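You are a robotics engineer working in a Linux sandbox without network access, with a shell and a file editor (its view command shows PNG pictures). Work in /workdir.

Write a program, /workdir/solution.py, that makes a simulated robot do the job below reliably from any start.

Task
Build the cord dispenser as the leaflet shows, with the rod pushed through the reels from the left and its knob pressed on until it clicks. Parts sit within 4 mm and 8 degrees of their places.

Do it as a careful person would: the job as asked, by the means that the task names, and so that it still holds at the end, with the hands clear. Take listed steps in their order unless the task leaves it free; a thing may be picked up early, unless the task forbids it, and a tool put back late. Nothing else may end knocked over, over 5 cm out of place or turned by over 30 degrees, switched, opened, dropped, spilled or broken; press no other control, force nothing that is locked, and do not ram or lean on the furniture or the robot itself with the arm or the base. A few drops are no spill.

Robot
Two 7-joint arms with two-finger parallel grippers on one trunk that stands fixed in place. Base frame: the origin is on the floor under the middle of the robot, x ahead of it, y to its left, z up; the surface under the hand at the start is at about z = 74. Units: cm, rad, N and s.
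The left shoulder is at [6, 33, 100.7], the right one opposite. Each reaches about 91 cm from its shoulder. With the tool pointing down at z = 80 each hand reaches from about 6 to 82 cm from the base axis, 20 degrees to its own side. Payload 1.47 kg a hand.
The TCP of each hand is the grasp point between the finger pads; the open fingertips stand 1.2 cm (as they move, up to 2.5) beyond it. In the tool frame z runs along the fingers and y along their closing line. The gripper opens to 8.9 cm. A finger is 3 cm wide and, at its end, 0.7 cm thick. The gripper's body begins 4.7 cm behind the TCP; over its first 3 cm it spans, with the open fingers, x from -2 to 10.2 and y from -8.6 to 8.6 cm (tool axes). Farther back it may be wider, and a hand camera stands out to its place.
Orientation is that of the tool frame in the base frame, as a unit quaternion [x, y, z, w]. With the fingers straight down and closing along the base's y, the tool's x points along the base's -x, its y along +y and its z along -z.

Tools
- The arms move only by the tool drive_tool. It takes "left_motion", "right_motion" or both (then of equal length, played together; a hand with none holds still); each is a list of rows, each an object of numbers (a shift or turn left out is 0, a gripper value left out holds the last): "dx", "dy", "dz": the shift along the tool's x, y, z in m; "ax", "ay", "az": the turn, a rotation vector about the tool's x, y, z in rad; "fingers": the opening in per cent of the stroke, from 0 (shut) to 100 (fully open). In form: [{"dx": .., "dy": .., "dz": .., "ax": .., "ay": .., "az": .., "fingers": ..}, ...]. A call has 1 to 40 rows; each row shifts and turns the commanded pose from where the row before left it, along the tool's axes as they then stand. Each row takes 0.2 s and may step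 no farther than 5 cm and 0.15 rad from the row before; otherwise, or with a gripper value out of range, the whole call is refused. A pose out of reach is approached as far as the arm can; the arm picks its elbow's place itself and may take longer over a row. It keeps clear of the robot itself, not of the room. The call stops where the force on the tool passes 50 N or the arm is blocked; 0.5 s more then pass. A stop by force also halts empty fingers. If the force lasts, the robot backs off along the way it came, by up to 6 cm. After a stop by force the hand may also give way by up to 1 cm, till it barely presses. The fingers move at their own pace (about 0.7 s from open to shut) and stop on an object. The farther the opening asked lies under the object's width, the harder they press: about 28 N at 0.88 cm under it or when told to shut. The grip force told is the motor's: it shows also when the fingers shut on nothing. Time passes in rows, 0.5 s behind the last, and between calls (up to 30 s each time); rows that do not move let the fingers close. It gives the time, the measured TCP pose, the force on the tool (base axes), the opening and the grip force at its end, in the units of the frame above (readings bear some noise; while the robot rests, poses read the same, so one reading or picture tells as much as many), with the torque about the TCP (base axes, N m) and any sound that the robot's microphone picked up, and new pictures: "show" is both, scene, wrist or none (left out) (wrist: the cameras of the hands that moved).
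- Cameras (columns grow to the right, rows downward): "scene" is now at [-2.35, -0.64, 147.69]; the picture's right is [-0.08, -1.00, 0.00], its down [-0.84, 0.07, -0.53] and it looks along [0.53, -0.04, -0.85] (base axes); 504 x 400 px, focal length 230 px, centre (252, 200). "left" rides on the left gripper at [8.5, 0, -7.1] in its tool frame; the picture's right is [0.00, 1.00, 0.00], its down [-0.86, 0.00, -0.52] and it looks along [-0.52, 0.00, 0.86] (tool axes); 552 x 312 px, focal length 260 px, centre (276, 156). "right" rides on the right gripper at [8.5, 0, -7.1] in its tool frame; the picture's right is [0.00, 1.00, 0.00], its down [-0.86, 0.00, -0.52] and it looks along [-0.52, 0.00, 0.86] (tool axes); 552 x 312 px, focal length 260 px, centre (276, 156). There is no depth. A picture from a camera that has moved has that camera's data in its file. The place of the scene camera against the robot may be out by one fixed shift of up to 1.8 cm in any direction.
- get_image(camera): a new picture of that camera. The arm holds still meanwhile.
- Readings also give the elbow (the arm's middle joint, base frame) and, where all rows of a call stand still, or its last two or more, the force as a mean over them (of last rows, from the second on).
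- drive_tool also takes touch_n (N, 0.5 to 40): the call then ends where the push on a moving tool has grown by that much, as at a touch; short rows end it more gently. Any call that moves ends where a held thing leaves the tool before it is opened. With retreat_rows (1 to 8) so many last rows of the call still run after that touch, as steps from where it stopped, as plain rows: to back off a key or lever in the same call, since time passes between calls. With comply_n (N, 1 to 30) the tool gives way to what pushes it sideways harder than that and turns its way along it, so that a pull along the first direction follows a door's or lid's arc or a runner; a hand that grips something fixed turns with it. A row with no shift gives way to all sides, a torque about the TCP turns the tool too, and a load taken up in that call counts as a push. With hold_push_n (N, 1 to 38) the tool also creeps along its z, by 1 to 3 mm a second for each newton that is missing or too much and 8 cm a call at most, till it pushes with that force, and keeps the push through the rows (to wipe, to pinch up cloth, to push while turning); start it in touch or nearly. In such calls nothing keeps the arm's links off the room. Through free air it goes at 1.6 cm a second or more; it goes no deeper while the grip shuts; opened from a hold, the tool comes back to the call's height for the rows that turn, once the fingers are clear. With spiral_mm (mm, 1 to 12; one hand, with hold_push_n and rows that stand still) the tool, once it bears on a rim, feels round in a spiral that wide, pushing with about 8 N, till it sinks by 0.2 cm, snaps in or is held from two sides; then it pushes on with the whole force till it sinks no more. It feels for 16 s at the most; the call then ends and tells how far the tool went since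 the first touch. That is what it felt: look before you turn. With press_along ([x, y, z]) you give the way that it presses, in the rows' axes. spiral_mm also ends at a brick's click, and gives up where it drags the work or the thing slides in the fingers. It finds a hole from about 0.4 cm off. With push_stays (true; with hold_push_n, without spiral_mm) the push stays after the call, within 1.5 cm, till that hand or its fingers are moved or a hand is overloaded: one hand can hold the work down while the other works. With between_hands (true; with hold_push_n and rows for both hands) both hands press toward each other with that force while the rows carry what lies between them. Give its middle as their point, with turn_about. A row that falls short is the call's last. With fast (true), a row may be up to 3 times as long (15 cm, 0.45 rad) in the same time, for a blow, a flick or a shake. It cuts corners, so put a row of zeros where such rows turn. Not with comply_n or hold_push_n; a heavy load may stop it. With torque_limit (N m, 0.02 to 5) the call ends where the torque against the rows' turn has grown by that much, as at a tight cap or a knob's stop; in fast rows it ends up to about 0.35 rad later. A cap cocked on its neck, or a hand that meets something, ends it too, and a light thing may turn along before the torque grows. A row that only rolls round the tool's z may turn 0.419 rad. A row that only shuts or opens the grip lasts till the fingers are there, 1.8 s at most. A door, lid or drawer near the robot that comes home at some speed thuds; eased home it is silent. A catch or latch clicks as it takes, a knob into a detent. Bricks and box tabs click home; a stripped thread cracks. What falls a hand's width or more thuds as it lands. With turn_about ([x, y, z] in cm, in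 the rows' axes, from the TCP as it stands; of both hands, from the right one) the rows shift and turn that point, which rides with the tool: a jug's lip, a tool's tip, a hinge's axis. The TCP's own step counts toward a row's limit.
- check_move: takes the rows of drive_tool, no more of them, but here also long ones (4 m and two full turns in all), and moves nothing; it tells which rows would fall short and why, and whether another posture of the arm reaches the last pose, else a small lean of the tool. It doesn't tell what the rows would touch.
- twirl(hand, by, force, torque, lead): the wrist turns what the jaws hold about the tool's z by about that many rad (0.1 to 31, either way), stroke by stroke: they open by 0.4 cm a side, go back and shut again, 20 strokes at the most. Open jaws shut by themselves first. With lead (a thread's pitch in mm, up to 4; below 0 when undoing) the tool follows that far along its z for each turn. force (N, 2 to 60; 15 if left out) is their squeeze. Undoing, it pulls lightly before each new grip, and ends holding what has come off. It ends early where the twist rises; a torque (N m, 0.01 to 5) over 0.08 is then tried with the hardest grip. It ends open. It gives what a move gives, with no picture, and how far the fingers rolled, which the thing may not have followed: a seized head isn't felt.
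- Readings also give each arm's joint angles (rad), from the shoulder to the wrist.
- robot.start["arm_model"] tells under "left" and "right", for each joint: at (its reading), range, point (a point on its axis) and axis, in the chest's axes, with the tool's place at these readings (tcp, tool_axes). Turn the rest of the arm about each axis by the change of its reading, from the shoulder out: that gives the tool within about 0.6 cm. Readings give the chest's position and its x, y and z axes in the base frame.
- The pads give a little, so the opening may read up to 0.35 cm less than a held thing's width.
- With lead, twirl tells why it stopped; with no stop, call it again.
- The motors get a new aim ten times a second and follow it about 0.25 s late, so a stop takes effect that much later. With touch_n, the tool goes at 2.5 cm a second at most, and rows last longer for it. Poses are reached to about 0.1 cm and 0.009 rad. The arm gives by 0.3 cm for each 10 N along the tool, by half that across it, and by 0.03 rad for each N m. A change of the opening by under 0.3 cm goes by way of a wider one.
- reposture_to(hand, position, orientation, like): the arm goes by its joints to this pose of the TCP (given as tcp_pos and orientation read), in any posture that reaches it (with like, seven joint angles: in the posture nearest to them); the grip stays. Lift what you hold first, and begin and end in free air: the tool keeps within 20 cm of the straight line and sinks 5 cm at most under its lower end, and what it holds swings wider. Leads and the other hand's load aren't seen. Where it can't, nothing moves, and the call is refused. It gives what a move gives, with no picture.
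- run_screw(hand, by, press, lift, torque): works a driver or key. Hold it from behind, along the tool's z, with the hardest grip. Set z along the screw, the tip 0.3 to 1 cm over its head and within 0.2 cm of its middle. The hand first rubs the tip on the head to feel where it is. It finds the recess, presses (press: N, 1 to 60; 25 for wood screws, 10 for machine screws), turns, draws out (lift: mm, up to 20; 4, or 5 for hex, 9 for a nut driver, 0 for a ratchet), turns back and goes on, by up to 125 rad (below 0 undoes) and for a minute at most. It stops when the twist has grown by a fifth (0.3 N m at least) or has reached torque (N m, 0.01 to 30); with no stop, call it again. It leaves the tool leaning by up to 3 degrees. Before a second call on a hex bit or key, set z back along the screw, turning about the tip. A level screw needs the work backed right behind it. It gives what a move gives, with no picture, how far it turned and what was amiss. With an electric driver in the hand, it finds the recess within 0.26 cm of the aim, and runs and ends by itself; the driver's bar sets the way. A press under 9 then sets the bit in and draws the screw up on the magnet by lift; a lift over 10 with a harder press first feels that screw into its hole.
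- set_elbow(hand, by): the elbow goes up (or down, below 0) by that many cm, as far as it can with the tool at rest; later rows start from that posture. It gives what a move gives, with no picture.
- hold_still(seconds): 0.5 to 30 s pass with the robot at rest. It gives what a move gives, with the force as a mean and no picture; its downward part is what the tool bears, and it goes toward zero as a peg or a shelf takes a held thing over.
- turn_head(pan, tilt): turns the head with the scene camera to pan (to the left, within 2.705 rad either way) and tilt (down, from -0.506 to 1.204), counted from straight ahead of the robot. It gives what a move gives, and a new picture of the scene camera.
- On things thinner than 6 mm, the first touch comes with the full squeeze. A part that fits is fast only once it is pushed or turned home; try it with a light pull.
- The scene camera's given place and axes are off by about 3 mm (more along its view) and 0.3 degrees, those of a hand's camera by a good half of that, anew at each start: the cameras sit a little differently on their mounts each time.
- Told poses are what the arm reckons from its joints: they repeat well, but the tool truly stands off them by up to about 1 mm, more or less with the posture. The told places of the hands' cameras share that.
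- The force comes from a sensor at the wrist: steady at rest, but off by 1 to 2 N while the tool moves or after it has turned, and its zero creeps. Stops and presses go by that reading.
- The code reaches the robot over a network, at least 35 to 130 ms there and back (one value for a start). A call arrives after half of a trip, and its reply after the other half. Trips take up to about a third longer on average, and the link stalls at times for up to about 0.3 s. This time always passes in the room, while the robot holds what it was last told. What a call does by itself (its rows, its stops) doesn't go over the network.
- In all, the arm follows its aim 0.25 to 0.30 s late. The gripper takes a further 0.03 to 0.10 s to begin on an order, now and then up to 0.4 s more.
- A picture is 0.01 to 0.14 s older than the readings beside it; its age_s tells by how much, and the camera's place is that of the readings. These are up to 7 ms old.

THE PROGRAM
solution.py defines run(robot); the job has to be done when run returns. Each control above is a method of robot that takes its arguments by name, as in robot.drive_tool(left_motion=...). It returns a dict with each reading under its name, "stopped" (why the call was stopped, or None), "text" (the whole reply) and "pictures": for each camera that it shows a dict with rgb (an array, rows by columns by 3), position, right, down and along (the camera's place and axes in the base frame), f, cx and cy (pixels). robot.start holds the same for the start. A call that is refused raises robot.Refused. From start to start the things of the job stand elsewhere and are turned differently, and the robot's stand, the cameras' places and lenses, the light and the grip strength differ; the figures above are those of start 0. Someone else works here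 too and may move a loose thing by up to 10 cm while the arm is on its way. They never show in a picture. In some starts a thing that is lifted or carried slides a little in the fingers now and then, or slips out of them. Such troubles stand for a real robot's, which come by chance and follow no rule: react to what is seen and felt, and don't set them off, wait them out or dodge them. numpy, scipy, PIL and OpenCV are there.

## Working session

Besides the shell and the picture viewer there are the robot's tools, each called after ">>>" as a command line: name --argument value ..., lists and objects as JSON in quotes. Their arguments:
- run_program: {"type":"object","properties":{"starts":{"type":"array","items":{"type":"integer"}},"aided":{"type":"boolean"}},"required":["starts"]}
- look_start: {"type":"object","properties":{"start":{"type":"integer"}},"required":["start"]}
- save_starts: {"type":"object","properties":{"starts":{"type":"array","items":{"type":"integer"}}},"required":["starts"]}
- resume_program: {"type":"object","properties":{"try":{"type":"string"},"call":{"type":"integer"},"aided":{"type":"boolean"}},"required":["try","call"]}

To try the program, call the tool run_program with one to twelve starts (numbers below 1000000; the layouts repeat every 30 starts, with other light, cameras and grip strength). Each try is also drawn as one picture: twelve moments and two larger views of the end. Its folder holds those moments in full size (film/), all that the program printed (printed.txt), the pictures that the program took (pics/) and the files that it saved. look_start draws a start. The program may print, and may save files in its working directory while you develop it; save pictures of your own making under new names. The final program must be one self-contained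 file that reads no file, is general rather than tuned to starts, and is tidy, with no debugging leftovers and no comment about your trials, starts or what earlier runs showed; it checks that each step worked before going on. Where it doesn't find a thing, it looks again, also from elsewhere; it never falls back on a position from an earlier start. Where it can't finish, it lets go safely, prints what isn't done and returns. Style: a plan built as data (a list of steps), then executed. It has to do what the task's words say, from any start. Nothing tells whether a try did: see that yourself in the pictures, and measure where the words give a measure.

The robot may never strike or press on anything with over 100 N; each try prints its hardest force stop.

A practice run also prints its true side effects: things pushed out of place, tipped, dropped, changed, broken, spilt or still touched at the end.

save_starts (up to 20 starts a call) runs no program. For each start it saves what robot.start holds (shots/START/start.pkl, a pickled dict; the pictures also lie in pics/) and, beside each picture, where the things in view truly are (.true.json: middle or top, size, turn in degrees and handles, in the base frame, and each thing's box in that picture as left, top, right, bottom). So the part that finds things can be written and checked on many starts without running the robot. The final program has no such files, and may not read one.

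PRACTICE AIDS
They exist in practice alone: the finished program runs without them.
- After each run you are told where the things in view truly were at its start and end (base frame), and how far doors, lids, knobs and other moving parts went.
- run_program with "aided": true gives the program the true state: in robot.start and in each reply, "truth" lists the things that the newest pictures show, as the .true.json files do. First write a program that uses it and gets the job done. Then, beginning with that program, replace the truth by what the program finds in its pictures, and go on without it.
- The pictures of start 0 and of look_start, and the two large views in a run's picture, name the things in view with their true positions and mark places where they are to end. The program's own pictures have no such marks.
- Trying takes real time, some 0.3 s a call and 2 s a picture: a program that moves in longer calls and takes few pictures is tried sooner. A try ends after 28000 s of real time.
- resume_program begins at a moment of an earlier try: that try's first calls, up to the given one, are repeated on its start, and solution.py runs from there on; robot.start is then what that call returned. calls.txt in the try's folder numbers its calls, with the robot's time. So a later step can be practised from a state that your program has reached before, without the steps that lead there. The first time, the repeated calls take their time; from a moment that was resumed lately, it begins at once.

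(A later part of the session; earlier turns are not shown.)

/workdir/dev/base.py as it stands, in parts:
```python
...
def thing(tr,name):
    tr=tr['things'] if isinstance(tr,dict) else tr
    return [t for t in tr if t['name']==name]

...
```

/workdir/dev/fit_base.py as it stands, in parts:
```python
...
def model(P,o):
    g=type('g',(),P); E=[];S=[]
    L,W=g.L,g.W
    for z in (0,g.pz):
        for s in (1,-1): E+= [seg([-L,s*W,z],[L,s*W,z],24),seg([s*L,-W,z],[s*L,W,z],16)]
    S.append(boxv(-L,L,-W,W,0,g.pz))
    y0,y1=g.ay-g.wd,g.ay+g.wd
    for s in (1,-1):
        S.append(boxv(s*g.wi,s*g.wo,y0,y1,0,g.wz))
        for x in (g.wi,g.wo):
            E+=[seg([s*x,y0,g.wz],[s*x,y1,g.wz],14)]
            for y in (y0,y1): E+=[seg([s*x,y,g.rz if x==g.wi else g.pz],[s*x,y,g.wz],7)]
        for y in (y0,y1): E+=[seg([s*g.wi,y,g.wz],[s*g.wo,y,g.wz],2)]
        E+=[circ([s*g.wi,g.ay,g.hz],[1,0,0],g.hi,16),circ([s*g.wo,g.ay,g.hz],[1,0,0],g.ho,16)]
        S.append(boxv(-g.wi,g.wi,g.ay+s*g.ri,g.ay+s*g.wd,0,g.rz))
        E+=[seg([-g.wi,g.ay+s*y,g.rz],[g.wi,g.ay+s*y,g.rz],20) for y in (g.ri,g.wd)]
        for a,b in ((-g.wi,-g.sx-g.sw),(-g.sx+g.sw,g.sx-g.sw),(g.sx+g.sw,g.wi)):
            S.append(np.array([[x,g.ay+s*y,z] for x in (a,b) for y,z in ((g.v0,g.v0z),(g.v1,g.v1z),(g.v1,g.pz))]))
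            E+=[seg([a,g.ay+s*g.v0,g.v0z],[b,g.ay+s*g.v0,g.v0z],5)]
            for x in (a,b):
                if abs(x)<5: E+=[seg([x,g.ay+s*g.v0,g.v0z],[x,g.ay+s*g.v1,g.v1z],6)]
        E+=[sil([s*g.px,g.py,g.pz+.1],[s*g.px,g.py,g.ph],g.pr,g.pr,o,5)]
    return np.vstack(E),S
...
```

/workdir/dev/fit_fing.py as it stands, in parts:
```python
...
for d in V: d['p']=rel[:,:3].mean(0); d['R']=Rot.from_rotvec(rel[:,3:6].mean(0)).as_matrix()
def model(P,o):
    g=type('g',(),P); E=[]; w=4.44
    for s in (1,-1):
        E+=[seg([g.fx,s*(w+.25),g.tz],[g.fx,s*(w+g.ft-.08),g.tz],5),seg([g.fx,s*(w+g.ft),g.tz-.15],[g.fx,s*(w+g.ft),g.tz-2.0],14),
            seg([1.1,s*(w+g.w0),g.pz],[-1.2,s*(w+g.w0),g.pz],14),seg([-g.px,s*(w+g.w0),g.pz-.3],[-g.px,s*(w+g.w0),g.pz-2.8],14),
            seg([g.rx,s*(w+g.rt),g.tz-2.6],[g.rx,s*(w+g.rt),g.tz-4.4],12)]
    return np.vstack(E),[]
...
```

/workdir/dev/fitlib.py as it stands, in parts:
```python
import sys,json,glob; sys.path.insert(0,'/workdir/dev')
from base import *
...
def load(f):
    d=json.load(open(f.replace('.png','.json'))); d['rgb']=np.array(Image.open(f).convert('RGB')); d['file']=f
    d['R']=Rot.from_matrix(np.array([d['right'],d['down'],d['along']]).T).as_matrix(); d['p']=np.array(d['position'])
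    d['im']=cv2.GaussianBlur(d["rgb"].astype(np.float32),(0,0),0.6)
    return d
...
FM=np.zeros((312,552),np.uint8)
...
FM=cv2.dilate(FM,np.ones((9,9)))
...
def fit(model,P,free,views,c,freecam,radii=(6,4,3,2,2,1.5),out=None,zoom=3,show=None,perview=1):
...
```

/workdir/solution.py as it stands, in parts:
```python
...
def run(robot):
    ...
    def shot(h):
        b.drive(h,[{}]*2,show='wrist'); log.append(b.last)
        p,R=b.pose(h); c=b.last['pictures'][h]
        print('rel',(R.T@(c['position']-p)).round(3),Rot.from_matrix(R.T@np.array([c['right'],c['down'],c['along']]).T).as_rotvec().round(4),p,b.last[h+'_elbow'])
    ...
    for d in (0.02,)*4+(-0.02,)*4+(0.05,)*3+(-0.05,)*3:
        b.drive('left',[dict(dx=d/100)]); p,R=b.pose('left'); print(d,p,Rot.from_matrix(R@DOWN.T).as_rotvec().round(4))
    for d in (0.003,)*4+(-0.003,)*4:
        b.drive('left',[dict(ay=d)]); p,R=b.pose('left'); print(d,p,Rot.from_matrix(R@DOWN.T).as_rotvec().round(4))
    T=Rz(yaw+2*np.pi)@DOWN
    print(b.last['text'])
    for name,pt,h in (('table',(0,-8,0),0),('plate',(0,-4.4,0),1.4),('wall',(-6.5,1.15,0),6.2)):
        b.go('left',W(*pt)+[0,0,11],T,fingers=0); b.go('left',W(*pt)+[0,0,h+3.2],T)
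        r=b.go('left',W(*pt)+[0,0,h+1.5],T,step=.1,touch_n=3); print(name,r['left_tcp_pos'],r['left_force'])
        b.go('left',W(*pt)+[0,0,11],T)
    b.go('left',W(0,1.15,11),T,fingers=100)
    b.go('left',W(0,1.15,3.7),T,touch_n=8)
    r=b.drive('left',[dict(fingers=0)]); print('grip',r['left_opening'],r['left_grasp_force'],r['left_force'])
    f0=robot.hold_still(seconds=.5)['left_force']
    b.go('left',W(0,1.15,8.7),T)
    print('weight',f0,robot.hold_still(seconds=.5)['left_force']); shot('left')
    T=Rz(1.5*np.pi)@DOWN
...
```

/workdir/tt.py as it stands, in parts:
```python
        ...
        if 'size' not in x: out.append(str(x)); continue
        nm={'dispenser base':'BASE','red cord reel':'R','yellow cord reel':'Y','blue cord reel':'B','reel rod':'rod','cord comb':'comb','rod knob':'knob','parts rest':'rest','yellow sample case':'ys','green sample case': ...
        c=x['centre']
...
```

View /workdir/runs/007_start18/film.png

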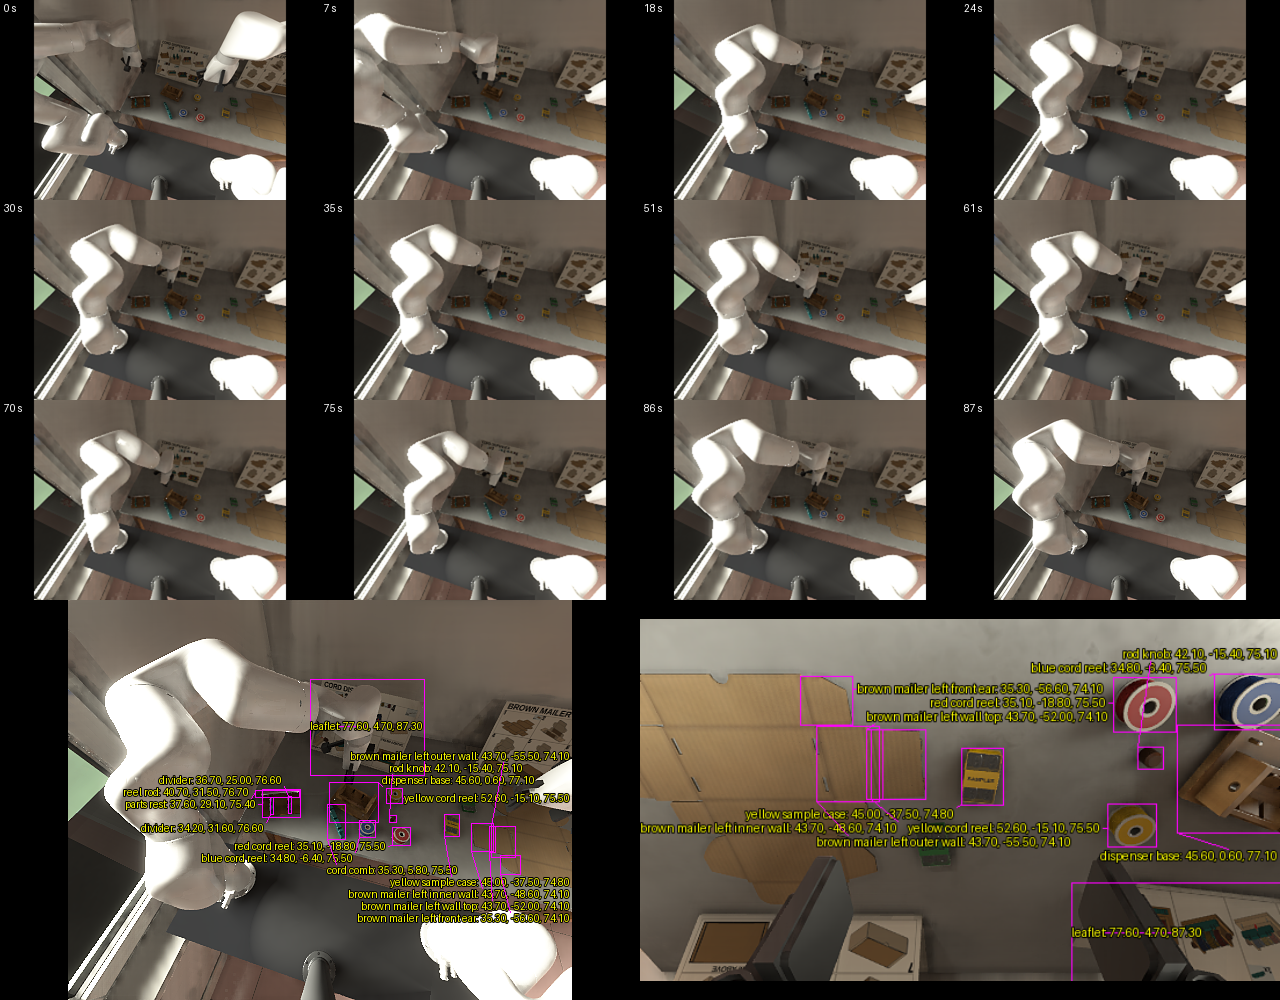

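```bash
cd /workdir/dev; cat > /tmp/c.py <<'E'
import sys; sys.path.insert(0,'/workdir/dev')
from fitlib import *
import fitlib
st,log=pickle.load(open('/workdir/runs/007_start18/log.pkl','rb'))
for r in log: print(r['time_s'],[(t['centre'],t['yaw']) for t in thing(r['truth'],'dispenser base')])
src=open('/workdir/dev/fit_base.py').read(); exec(src[:src.index('P=dict(')].replace('def model','def bmodel').replace('for z in (0,g.pz)','for z in (g.b,g.pz)'))
src=open('/workdir/dev/fit_fing.py').read(); exec(src[src.index('def model'):src.index('P=dict(')].replace('def model','def fmodel'))
CP=np.array([8.5,0,-7.056]); CR=Rot.from_rotvec([-.4258,-.4258,1.5277]).as_matrix()
def mk(r,tool):
    d=dict(r['pictures']['left']); d['im']=cv2.GaussianBlur(d['rgb'].astype(np.float32),(0,0),.6)
    R=Rot.from_matrix(np.array([d['right'],d['down'],d['along']]).T).as_matrix(); T=R@CR.T
    d['p'],d['R']=(CP,CR) if tool else (r['left_tcp_pos']+T@CP,R); return d
FM0=fitlib.FM.copy(); fitlib.FM[:]=0; fitlib.PRIOR=[.3]*3+[.004]*3
PF=dict(x=0,y=0,z=0,yaw=0,fx=1.5,ft=.765,tz=1.056,pz=1.061,px=1.443,w0=0,rx=.8,rt=1.386)
V=[mk(r,1) for r in log[:5]]
fit(fmodel,PF,[],V,np.zeros(8),[],radii=(10,6,4,3,2,1.5))
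for d in V: print(d['e'][:3],d['e'][3:]*1000)
c=np.r_[np.mean([d['e'] for d in V],0),0,0]
fitlib.FM[:]=FM0; fitlib.PRIOR=[.05]*3+[.002]*3
P=dict(x=52.5,y=6.1,z=74,yaw=-103,b=.2,L=8.5,W=5.65,pz=1.4,ay=1.15,wd=3.7,wi=6.0,wo=7.0,wz=6.2,hz=4.9,hi=.54,ho=.68,ri=2.9,rz=3.3,sx=2.15,sw=.43,v0=.97,v0z=1.56,v1=2.7,v1z=3.22,px=6.4,py=-4.25,ph=2.8,pr=.3)
tb=thing(log[0]['truth'],'dispenser base')[0]; P.update(x=tb['centre'][0],y=tb['centre'][1],yaw=tb['yaw'])
for r in log[:5]:
    fit(bmodel,P,['x','y','z','yaw'],[mk(r,0)],c,[],radii=(6,4,3,2,1.5),perview=0)
V=[mk(r,0) for r in log[:5]]
P,c2=fit(bmodel,P,['x','y','z','yaw'],V,c,[0,1,2,3,4,5],radii=(6,4,3,2,1.5))
fit(bmodel,P,[k for k in P if k not in ('wz','v1','ph')],V,c2,[0,1,2,3,4,5],radii=(2,1.5,1.5))
E
python3 /tmp/c.py
```

```text
10.6 [([46.4, 1.7, 77.1], -109.0)]
13.5 [([46.4, 1.7, 77.1], -109.0)]
16.4 [([46.4, 1.7, 77.1], -109.0)]
19.2 [([46.4, 1.7, 77.1], -109.0)]
22.2 [([46.4, 1.7, 77.1], -109.0)]
79.3 [([47.7, 1.4, 78.7], -109.0)]
86.8 [([45.6, 0.6, 77.1], -110.0)]
mad 0.086 {} cam [0. 0. 0. 0. 0. 0. 0. 0.]
[-0.05   0.095  0.034] [0.233 1.242 2.458]
[-0.047  0.093  0.035] [0.28  0.918 2.34 ]
[-0.045  0.095  0.032] [0.168 0.901 2.583]
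[-0.047  0.097  0.032] [0.435 1.114 2.331]
[-0.049  0.095  0.031] [0.309 1.275 2.424]
mad 0.222 {'x': 46.389, 'y': 1.72, 'z': 74.089, 'yaw': -108.703} cam [-0.048  0.095  0.033  0.     0.001  0.002  0.     0.   ]
mad 0.16 {'x': 46.353, 'y': 1.689, 'z': 74.081, 'yaw': -108.681} cam [-0.048  0.095  0.033  0.     0.001  0.002  0.     0.   ]
mad 0.145 {'x': 46.321, 'y': 1.662, 'z': 74.068, 'yaw': -108.662} cam [-0.048  0.095  0.033  0.     0.001  0.002  0.     0.   ]
mad 0.166 {'x': 46.328, 'y': 1.652, 'z': 74.073, 'yaw': -108.73} cam [-0.048  0.095  0.033  0.     0.001  0.002  0.     0.   ]
mad 0.138 {'x': 46.385, 'y': 1.62, 'z': 74.068, 'yaw': -108.717} cam [-0.048  0.095  0.033  0.     0.001  0.002  0.     0.   ]
mad 0.163 {'x': 46.303, 'y': 1.788, 'z': 74.149, 'yaw': -109.803} cam [ 0.177  0.129 -0.067  0.002 -0.01   0.018  0.     0.   ]
mad 0.125 {'x': 46.174, 'y': 1.702, 'z': 74.125, 'yaw': -109.738, 'b': 0.139, 'L': 8.674, 'W': 5.762, 'pz': 1.357, 'ay': 1.187, 'wd': 3.768, 'wi': 6.119, 'wo': 7.153, 'hz': 4.91, 'hi': 0.538, 'ho': 0.694, 'ri': 2.981, 'rz': 3.288, 'sx': 2.191, 'sw': 0.444, 'v0': 0.989, 'v0z': 1.461, 'v1z': 3.152, 'px': 6.546, 'py': -4.302, 'pr': 0.297} cam [ 0.158  0.06  -0.393  0.    -0.009  0.017  0.     0.   ]
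```

```bash
mkdir -p /workdir/dev/src; cd /workdir
cd dev/src; cat > 1_geometry.py <<'E'
"""Builds the cord dispenser: base, dividers, reels, rod, knob and comb, in the leaflet's order.

Lengths are in cm and angles in rad. A pose is a 4 x 4 matrix. Parts are found by fitting their
shapes to the pictures of the hand cameras, which are first calibrated on their own fingers.
"""
import itertools

import cv2
import numpy as np
from scipy.spatial import ConvexHull
from scipy.spatial.transform import Rotation

PI = np.pi
TABLE = 74.0
TABLE_AREA = ((20.0, 90.0), (-60.0, 48.0))
X, Y, Z = np.eye(3)


class Trouble(Exception):
    """A step did not work out and has to be tried again."""


# ---------------------------------------------------------------- poses

def unit(v):
    return np.asarray(v, float) / np.linalg.norm(v)


def pose(position=(0, 0, 0), axes=np.eye(3)):
    out = np.eye(4)
    out[:3, :3], out[:3, 3] = axes, position
    return out


def shift(x=0.0, y=0.0, z=0.0):
    return pose((x, y, z))


def turn(axis, angle=1.0):
    return pose(axes=Rotation.from_rotvec(np.asarray(axis, float) * angle).as_matrix())


def inverse(a):
    return pose(-a[:3, :3].T @ a[:3, 3], a[:3, :3].T)


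def apply(a, points):
    return np.asarray(points, float) @ a[:3, :3].T + a[:3, 3]


def turn_between(a, b):
    """The rotation vector, in the axes of a, that takes a to b."""
    return Rotation.from_matrix(a[:3, :3].T @ b[:3, :3]).as_rotvec()


def gap(a, b):
    return float(np.linalg.norm(a[:3, 3] - b[:3, 3]))


def angle_between(u, v):
    return float(np.arccos(np.clip(unit(u) @ unit(v), -1, 1)))


def heading(a):
    return float(np.arctan2(a[1, 0], a[0, 0]))


def wrap(angle):
    return (angle + PI) % (2 * PI) - PI


def blend(a, b, share):
    between = a @ turn(turn_between(a, b), share)
    return pose(a[:3, 3] + share * (b[:3, 3] - a[:3, 3]), between[:3, :3])


def frame(origin, z, x_hint):
    """The pose at origin with the given z axis and its x axis nearest to x_hint."""
    z = unit(z)
    y = unit(np.cross(z, x_hint))
    return pose(origin, np.column_stack([np.cross(y, z), y, z]))


DOWN = turn(Y, PI)

E
cat > 2_shapes.py <<'E'

# ---------------------------------------------------------------- shapes

class Block:
    """A convex solid."""

    def __init__(self, corners):
        self.corners = np.asarray(corners, float)
        planes = ConvexHull(self.corners).equations
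        self.planes = planes[np.unique(planes.round(4) + 0.0, axis=0, return_index=True)[1]]
        self.middle = self.corners.mean(0)
        self.radius = np.linalg.norm(self.corners - self.middle, axis=1).max()

    def distance(self, points):
        return (points @ self.planes[:, :3].T + self.planes[:, 3]).max(1)

    def edges(self):
        on = np.abs(self.corners @ self.planes[:, :3].T + self.planes[:, 3]) < 1e-3
        return [(self.corners[i], self.corners[j]) for i, j in itertools.combinations(range(len(on)), 2)
                if (on[i] & on[j]).sum() >= 2]

    def hides(self, points, eye, skin):
        start = points @ self.planes[:, :3].T + self.planes[:, 3] + skin
        rate = (eye - points) @ self.planes[:, :3].T + 1e-12
        enter = np.where(rate < 0, -start / rate, 0).max(1)
        leave = np.where(rate > 0, -start / rate, 1).min(1)
        return np.maximum(enter, 0) < np.minimum(leave, 1)


def box(xs, ys, zs):
    return Block(list(itertools.product(xs, ys, zs)))


def both(half, middle=0.0):
    return middle - half, middle + half


def line(a, b, spacing=0.35):
    """Rows of point and tangent along a straight edge."""
    a, b = np.asarray(a, float), np.asarray(b, float)
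    count = max(2, int(np.linalg.norm(b - a) / spacing))
    share = (np.arange(count)[:, None] + 0.5) / count
    return np.hstack([a + share * (b - a), np.tile(unit(b - a), (count, 1))])


def ring(radius, z, count=0, place=np.eye(4)):
    """Rows of point and tangent along a circle round the z axis of place."""
    count = count or max(14, int(radius * 20))
    t = np.arange(count) * 2 * PI / count
    c, s, zero = np.cos(t), np.sin(t), np.zeros(count)
    return np.hstack([apply(place, np.c_[radius * c, radius * s, zero + z]), np.c_[-s, c, zero] @ place[:3, :3].T])


class Shape:
    """Blocks with sharp edges, cones (z0, r0, z1, r1) round the z axis, and further visible edges."""

    def __init__(self, colour, blocks=(), cones=(), marks=(), stances=(), paint=None):
        self.colour, self.cones, self.stances = colour, cones, stances
        edges = list(marks)
        for block in blocks:
            rows = np.vstack([line(a, b) for a, b in block.edges()])
            for other in blocks:
                if other is not block:
                    rows = rows[other.distance(rows[:, :3]) > 0.01]
            edges.append(rows)
        self.edges = np.vstack(edges)
        self.blocks = list(blocks) + [Block(np.vstack([ring(r0, z0, 16), ring(r1, z1, 16)])[:, :3])
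                                      for z0, r0, z1, r1 in cones]
        self.corners = np.vstack([block.corners for block in self.blocks])
        self.middle = (self.corners.min(0) + self.corners.max(0)) / 2
        self.radius = np.linalg.norm(self.corners - self.middle, axis=1).max()
        self.paint = paint or [block.corners for block in self.blocks]

    def outline(self, eye):
        """All edges, with the cones' contours as seen from eye."""
        rows = [self.edges]
        away = max(np.hypot(eye[0], eye[1]), 1e-6)
        toward = np.array([eye[0], eye[1], 0]) / away
        for z0, r0, z1, r1 in self.cones:
            cos = (r0 + (r1 - r0) * (eye[2] - z0) / (z1 - z0)) / away
            if abs(cos) < 1:
                for side in (1, -1):
                    out = cos * toward + side * np.sqrt(1 - cos * cos) * np.cross(Z, toward)
                    rows.append(line(z0 * Z + r0 * out, z1 * Z + r1 * out, 0.25))
        return np.vstack(rows)


# The base's x points to its right, y to its back and z up from the table.
AXLE_Y, AXLE_Z = 1.15, 4.9
PLATE_Z, WALL_X, WALL_Z, RAIL_Y, RAIL_Z = 1.4, 7.0, 6.2, 3.7, 3.3
SLOT_X, BAY_X, PIN_X, PIN_Y = 2.15, 4.27, 6.4, -4.25
REEL_R, REEL_W, REEL_Z = 2.8, 3.0, 4.6
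ROD_LENGTH, KNOB_R, KNOB_LENGTH = 15.6, 1.1, 2.2
ALONG_AXLE = shift(0, AXLE_Y, AXLE_Z) @ turn(Y, PI / 2)
UPRIGHT = np.eye(4)


def base_shape():
    blocks, marks = [box(both(8.5), both(5.65), (0.15, PLATE_Z))], []
    for s in (1, -1):
        blocks.append(box((6 * s, WALL_X * s), both(RAIL_Y, AXLE_Y), (PLATE_Z, WALL_Z)))
        blocks.append(box(both(6), (AXLE_Y + 2.9 * s, AXLE_Y + RAIL_Y * s), (PLATE_Z, RAIL_Z)))
        for span in ((-6, -SLOT_X - 0.44), both(SLOT_X - 0.44), (SLOT_X + 0.44, 6)):
            blocks.append(Block([(x, AXLE_Y + y * s, z) for x in span
                                 for y, z in ((0.97, 1.48), (2.9, 1.48), (2.9, RAIL_Z))]))
        marks += [ring(0.54, 6 * s, place=ALONG_AXLE), ring(0.68, WALL_X * s, place=ALONG_AXLE)]
    return Shape("wood", blocks, marks=marks, stances=[(UPRIGHT, 2 * PI)])


def divider_blocks(place=UPRIGHT):
    spans = (((-2.85, -0.8), 3.7), ((-0.8, 0.8), 2.4), ((0.8, 2.85), 3.7))
    return [Block(apply(place, box(both(0.4), ys, (0, top)).corners)) for ys, top in spans]


def comb_shape():
    teeth = [box((a * s, b * s), both(0.8), (2, 3)) for a, b in ((0.3, 3.95), (4.55, 5.5)) for s in (1, -1)]
    holes = [ring(0.34, z, place=shift(PIN_X * s)) for s in (1, -1) for z in (0, 2)]
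    return Shape("teal", [box(both(7.4), both(0.8), (0, 2))] + teeth, marks=holes,
                 stances=[(UPRIGHT, PI), (shift(z=0.8) @ turn(X, PI / 2), 2 * PI), (shift(z=3) @ turn(X, PI), PI)])


def reel_shape(colour):
    half = REEL_W / 2
    faces = [ring(r, z) for r in (REEL_R, 2.35, 1.11, 0.69) for z in both(half)]
    cones = [(-half, REEL_R, 0.2 - half, REEL_R), (0.2 - half, 2.6, half - 0.2, 2.6), (half - 0.2, REEL_R, half, REEL_R)]
    paint = [np.vstack([ring(2.5, z, 16) for z in both(half - 0.1)])[:, :3]]
    return Shape(colour, cones=cones, marks=faces, paint=paint,
                 stances=[(shift(z=half), 0), (shift(z=REEL_R) @ turn(Y, PI / 2), PI)])


def knob_shape(cones=(), marks=(), stances=()):
    """The knob and the rod's head have their open face at z = 0 and their closed end below it."""
    own = [(-KNOB_LENGTH, 0.82, -1.85, KNOB_R), (-1.85, KNOB_R, 0, KNOB_R)]
    rims = [ring(0.82, -KNOB_LENGTH), ring(KNOB_R, -1.85), ring(KNOB_R, 0)]
    shape = Shape("brown", cones=own + list(cones), marks=rims + list(marks), stances=stances)
    shape.paint = shape.paint[:2]
    return shape


def leaflet_shape():
    """A leaning sheet, known by its frame lines and by where its drawings are coloured."""
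    sheet = shift(0, -9.4, 0.2) @ turn(X, 1.085)

    def flat(us, vs):
        return apply(sheet, [(u, v, 0) for u in us for v in vs])

    lines = [line(*flat(both(21), [v]), 1.0) for v in (0, 29.7)] + [line(*flat([u], (0, 29.7)), 1.0) for u in both(21)]
    drawings = [flat(both(3.6, u), both(2.3, v)) for u in (-15, -5, 5, 15) for v in (6.2, 18.4)]
    shape = Shape("print", marks=lines, paint=drawings, stances=[(UPRIGHT, 2 * PI)],
                  blocks=[Block(np.vstack([flat(both(21), (0, 29.7)), box(both(21), (9, 9.6), [0]).corners
                                           if False else [(-21, 9.6, 0), (21, 9.6, 0)]]))])
    shape.edges = np.vstack(lines)
    return shape


SHAPES = {
    "base": base_shape(),
    "divider": Shape("teal", divider_blocks(), stances=[(UPRIGHT, PI), (shift(z=0.4) @ turn(Y, PI / 2), 2 * PI)]),
    "comb": comb_shape(),
    "red reel": reel_shape("red"),
    "yellow reel": reel_shape("yellow"),
    "blue reel": reel_shape("blue"),
    "knob": knob_shape(stances=[(DOWN, 0)]),
    "rod": knob_shape([(0, 0.49, ROD_LENGTH - 0.7, 0.49), (ROD_LENGTH - 0.7, 0.49, ROD_LENGTH, 0.18)],
                      [ring(0.18, ROD_LENGTH, 8)], [(shift(z=KNOB_R) @ turn(Y, PI / 2 + 0.04), 2 * PI)]),
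    "rest": Shape("brown", [box(both(7.5), both(5.5), (0, 0.8))], stances=[(UPRIGHT, 2 * PI)]),
    "leaflet": leaflet_shape(),
    "yellow case": Shape("yellow", [box(both(3.8), both(2.3), (0, 1.7))], stances=[(UPRIGHT, PI)]),
    "green case": Shape("green", [box(both(3.8), both(2.3), (0, 1.7))], stances=[(UPRIGHT, PI)]),
}
ON_REST = {"divider 1": shift(3.5, -2.27, 0.8), "divider 2": shift(-3.5, -2.27, 0.8),
           "rod": shift(-7.9, 3.7, 2.7) @ turn(Y, PI / 2)}

E
cd ..; cat > /tmp/col.py <<'E'
import sys,json,pickle; sys.path.insert(0,'/workdir/dev')
exec(open('/workdir/dev/src/1_geometry.py').read()+open('/workdir/dev/src/2_shapes.py').read())
from PIL import Image
from fitlib import load
np.set_printoptions(precision=2,suppress=True,linewidth=170)
# leaflet rectification
out=[]
for f,ang in (('002',1.085),('002',1.15)):
    d=load(f'/workdir/runs/004_start3/pics/{f}_left.png')
    Lp=pose((75.9,6.9,74))@turn(Z,np.radians(-87))
    P=[]
    for u,v in ((338,865),(1299,824),(1268,168),(342,170)):
        r=d['R']@np.array([((552-u/3)-276)/d['f'],((312-v/3)-156)/d['f'],1]); P.append(r)
    from scipy.optimize import least_squares
    def res(x):
        S=Lp@shift(x[4],x[0],x[1])@turn(X,x[2]); C=apply(S,[(-21,0,0),(21,0,0),(21,x[3],0),(-21,x[3],0)])
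        return np.concatenate([np.cross(unit(r),c-d['p']) for r,c in zip(P,C)])
    s=least_squares(res,[-9.4,.2,1.1,29.7,0]); print(s.x,s.fun)
x=s.x; S=Lp@shift(x[4],x[0],x[1])@turn(X,x[2])
U,V=np.meshgrid(np.linspace(-21,21,841),np.linspace(30,0,601)); W=apply(S,np.c_[U.ravel(),V.ravel(),0*U.ravel()]); Yc=(W-d['p'])@d['R']; uv=(Yc[:,:2]/Yc[:,2:]*d['f']+[275.5,155.5]).astype('f4').reshape(601,841,2)
Image.fromarray(cv2.remap(d['rgb'],uv[...,0],uv[...,1],cv2.INTER_CUBIC)).save('/tmp/a.png')
# colours
pts={'dispenser base':[(6.5,1,6.2),(-6.5,1,6.2),(0,-4.2,1.4),(0,1.1,1.4),(3,-2.2,3.3)],'parts rest':[(0,0,.8),(0,-3,.8),(6,-3,.8),(-6,-3,.8)],'red cord reel':[(1.7,0,3),(-1.7,0,3),(0,1.7,3)],'yellow cord reel':[(1.7,0,3),(-1.7,0,3),(0,1.7,3)],'blue cord reel':[(1.7,0,3),(-1.7,0,3),(0,1.7,3)],'rod knob':[(0,0,2.2),(0,0,1.2)],'cord comb':[(2,0,3),(-2,0,3),(2,0,1.5)],'yellow sample case':[(0,1.5,1.7)],'green sample case':[(0,1.5,1.7)]}
D={k:[] for k in pts}; T=[]
for i in range(30):
  for c in ('left','right'):
    d=load(f'/workdir/shots/{i}/pics/000_{c}.png'); im=d['rgb'].astype('f4')
    mx,mn=im.max(2),im.min(2); m=(mx-mn<.35*mx)&(mx>45)&(mx<245); m[190:]=0
    g=np.median(im[m]/im[m].mean(1,keepdims=True),0); val=np.median(im[m]); hsv=cv2.cvtColor(cv2.GaussianBlur(im/g,(0,0),.7),cv2.COLOR_RGB2HSV)
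    T.append(np.r_[g,val,np.percentile(hsv[m][:,1],[50,90,98])])
    for t in json.load(open(f'/workdir/shots/{i}/pics/000_{c}.true.json'))['things']:
        if t['name'] in pts:
            W=apply(pose((*t['centre'][:2],74))@turn(Z,np.radians(t['yaw'])),pts[t['name']]); Yc=(W-d['p'])@d['R']; uv=(Yc[:,:2]/Yc[:,2:]*d['f']+[275.5,155.5]).round().astype(int)
            for u,v in uv:
                if 0<=u<552 and 0<=v<200: h=hsv[v,u].copy(); h[0]=(h[0]+30)%360-30; h[2]/=val; D[t['name']].append(h)
print(np.percentile(T,[0,10,50,90,100],axis=0))
for k,v in D.items(): print(k,len(v),*np.percentile(v,[2,10,50,90,98],axis=0).T)
E
python3 /tmp/col.py
```

```text
[-9.15  0.68  1.05 30.02 -0.55] [ 0.04 -0.05 -0.    0.04  0.06 -0.01  0.    0.01 -0.03  0.   -0.01 -0.03]
[-9.15  0.68  1.05 30.02 -0.55] [ 0.04 -0.05 -0.    0.04  0.06 -0.01  0.    0.01 -0.03  0.   -0.01 -0.03]
[[  0.98   0.98   0.85  66.     0.01   0.04   0.1 ]
 [  1.03   0.99   0.87  84.     0.01   0.04   0.12]
 [  1.08   1.01   0.92 109.     0.02   0.09   0.17]
 [  1.13   1.02   0.96 149.     0.05   0.16   0.24]
 [  1.14   1.02   1.02 165.     0.07   0.21   0.36]]
dispenser base 276 [26.12 28.16 30.63 33.13 35.32] [0.3  0.43 0.5  0.57 0.6 ] [0.55 0.72 1.05 1.39 1.76]
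parts rest 144 [ 20.79  24.37  27.69 117.16 183.77] [0.15 0.31 0.52 0.62 0.65] [0.34 0.44 0.66 0.92 1.07]
red cord reel 83 [-0.71  1.28  2.15  2.8   3.2 ] [0.38 0.62 0.69 0.72 0.72] [1.17 1.22 1.33 1.56 1.61]
yellow cord reel 129 [41.43 42.53 44.88 46.5  50.19] [0.5  0.68 0.78 0.82 0.83] [0.9  1.13 1.42 1.71 1.94]
blue cord reel 108 [221.06 221.31 222.04 223.28 224.8 ] [0.34 0.53 0.63 0.67 0.69] [0.67 0.99 1.19 1.55 1.8 ]
rod knob 71 [14.49 19.39 21.96 23.07 23.53] [0.18 0.27 0.47 0.53 0.56] [0.52 0.61 0.73 0.85 1.11]
cord comb 91 [179.35 181.75 183.51 185.7  187.79] [0.36 0.43 0.6  0.7  0.73] [0.46 0.7  0.95 1.29 1.52]
yellow sample case 27 [42.57 44.1  45.93 47.58 50.59] [0.71 0.74 0.84 0.91 0.94] [1.04 1.05 1.32 1.46 1.56]
green sample case 11 [124.78 126.8  128.65 129.93 130.71] [0.46 0.49 0.52 0.55 0.56] [0.65 0.67 0.7  0.76 0.8 ]
```

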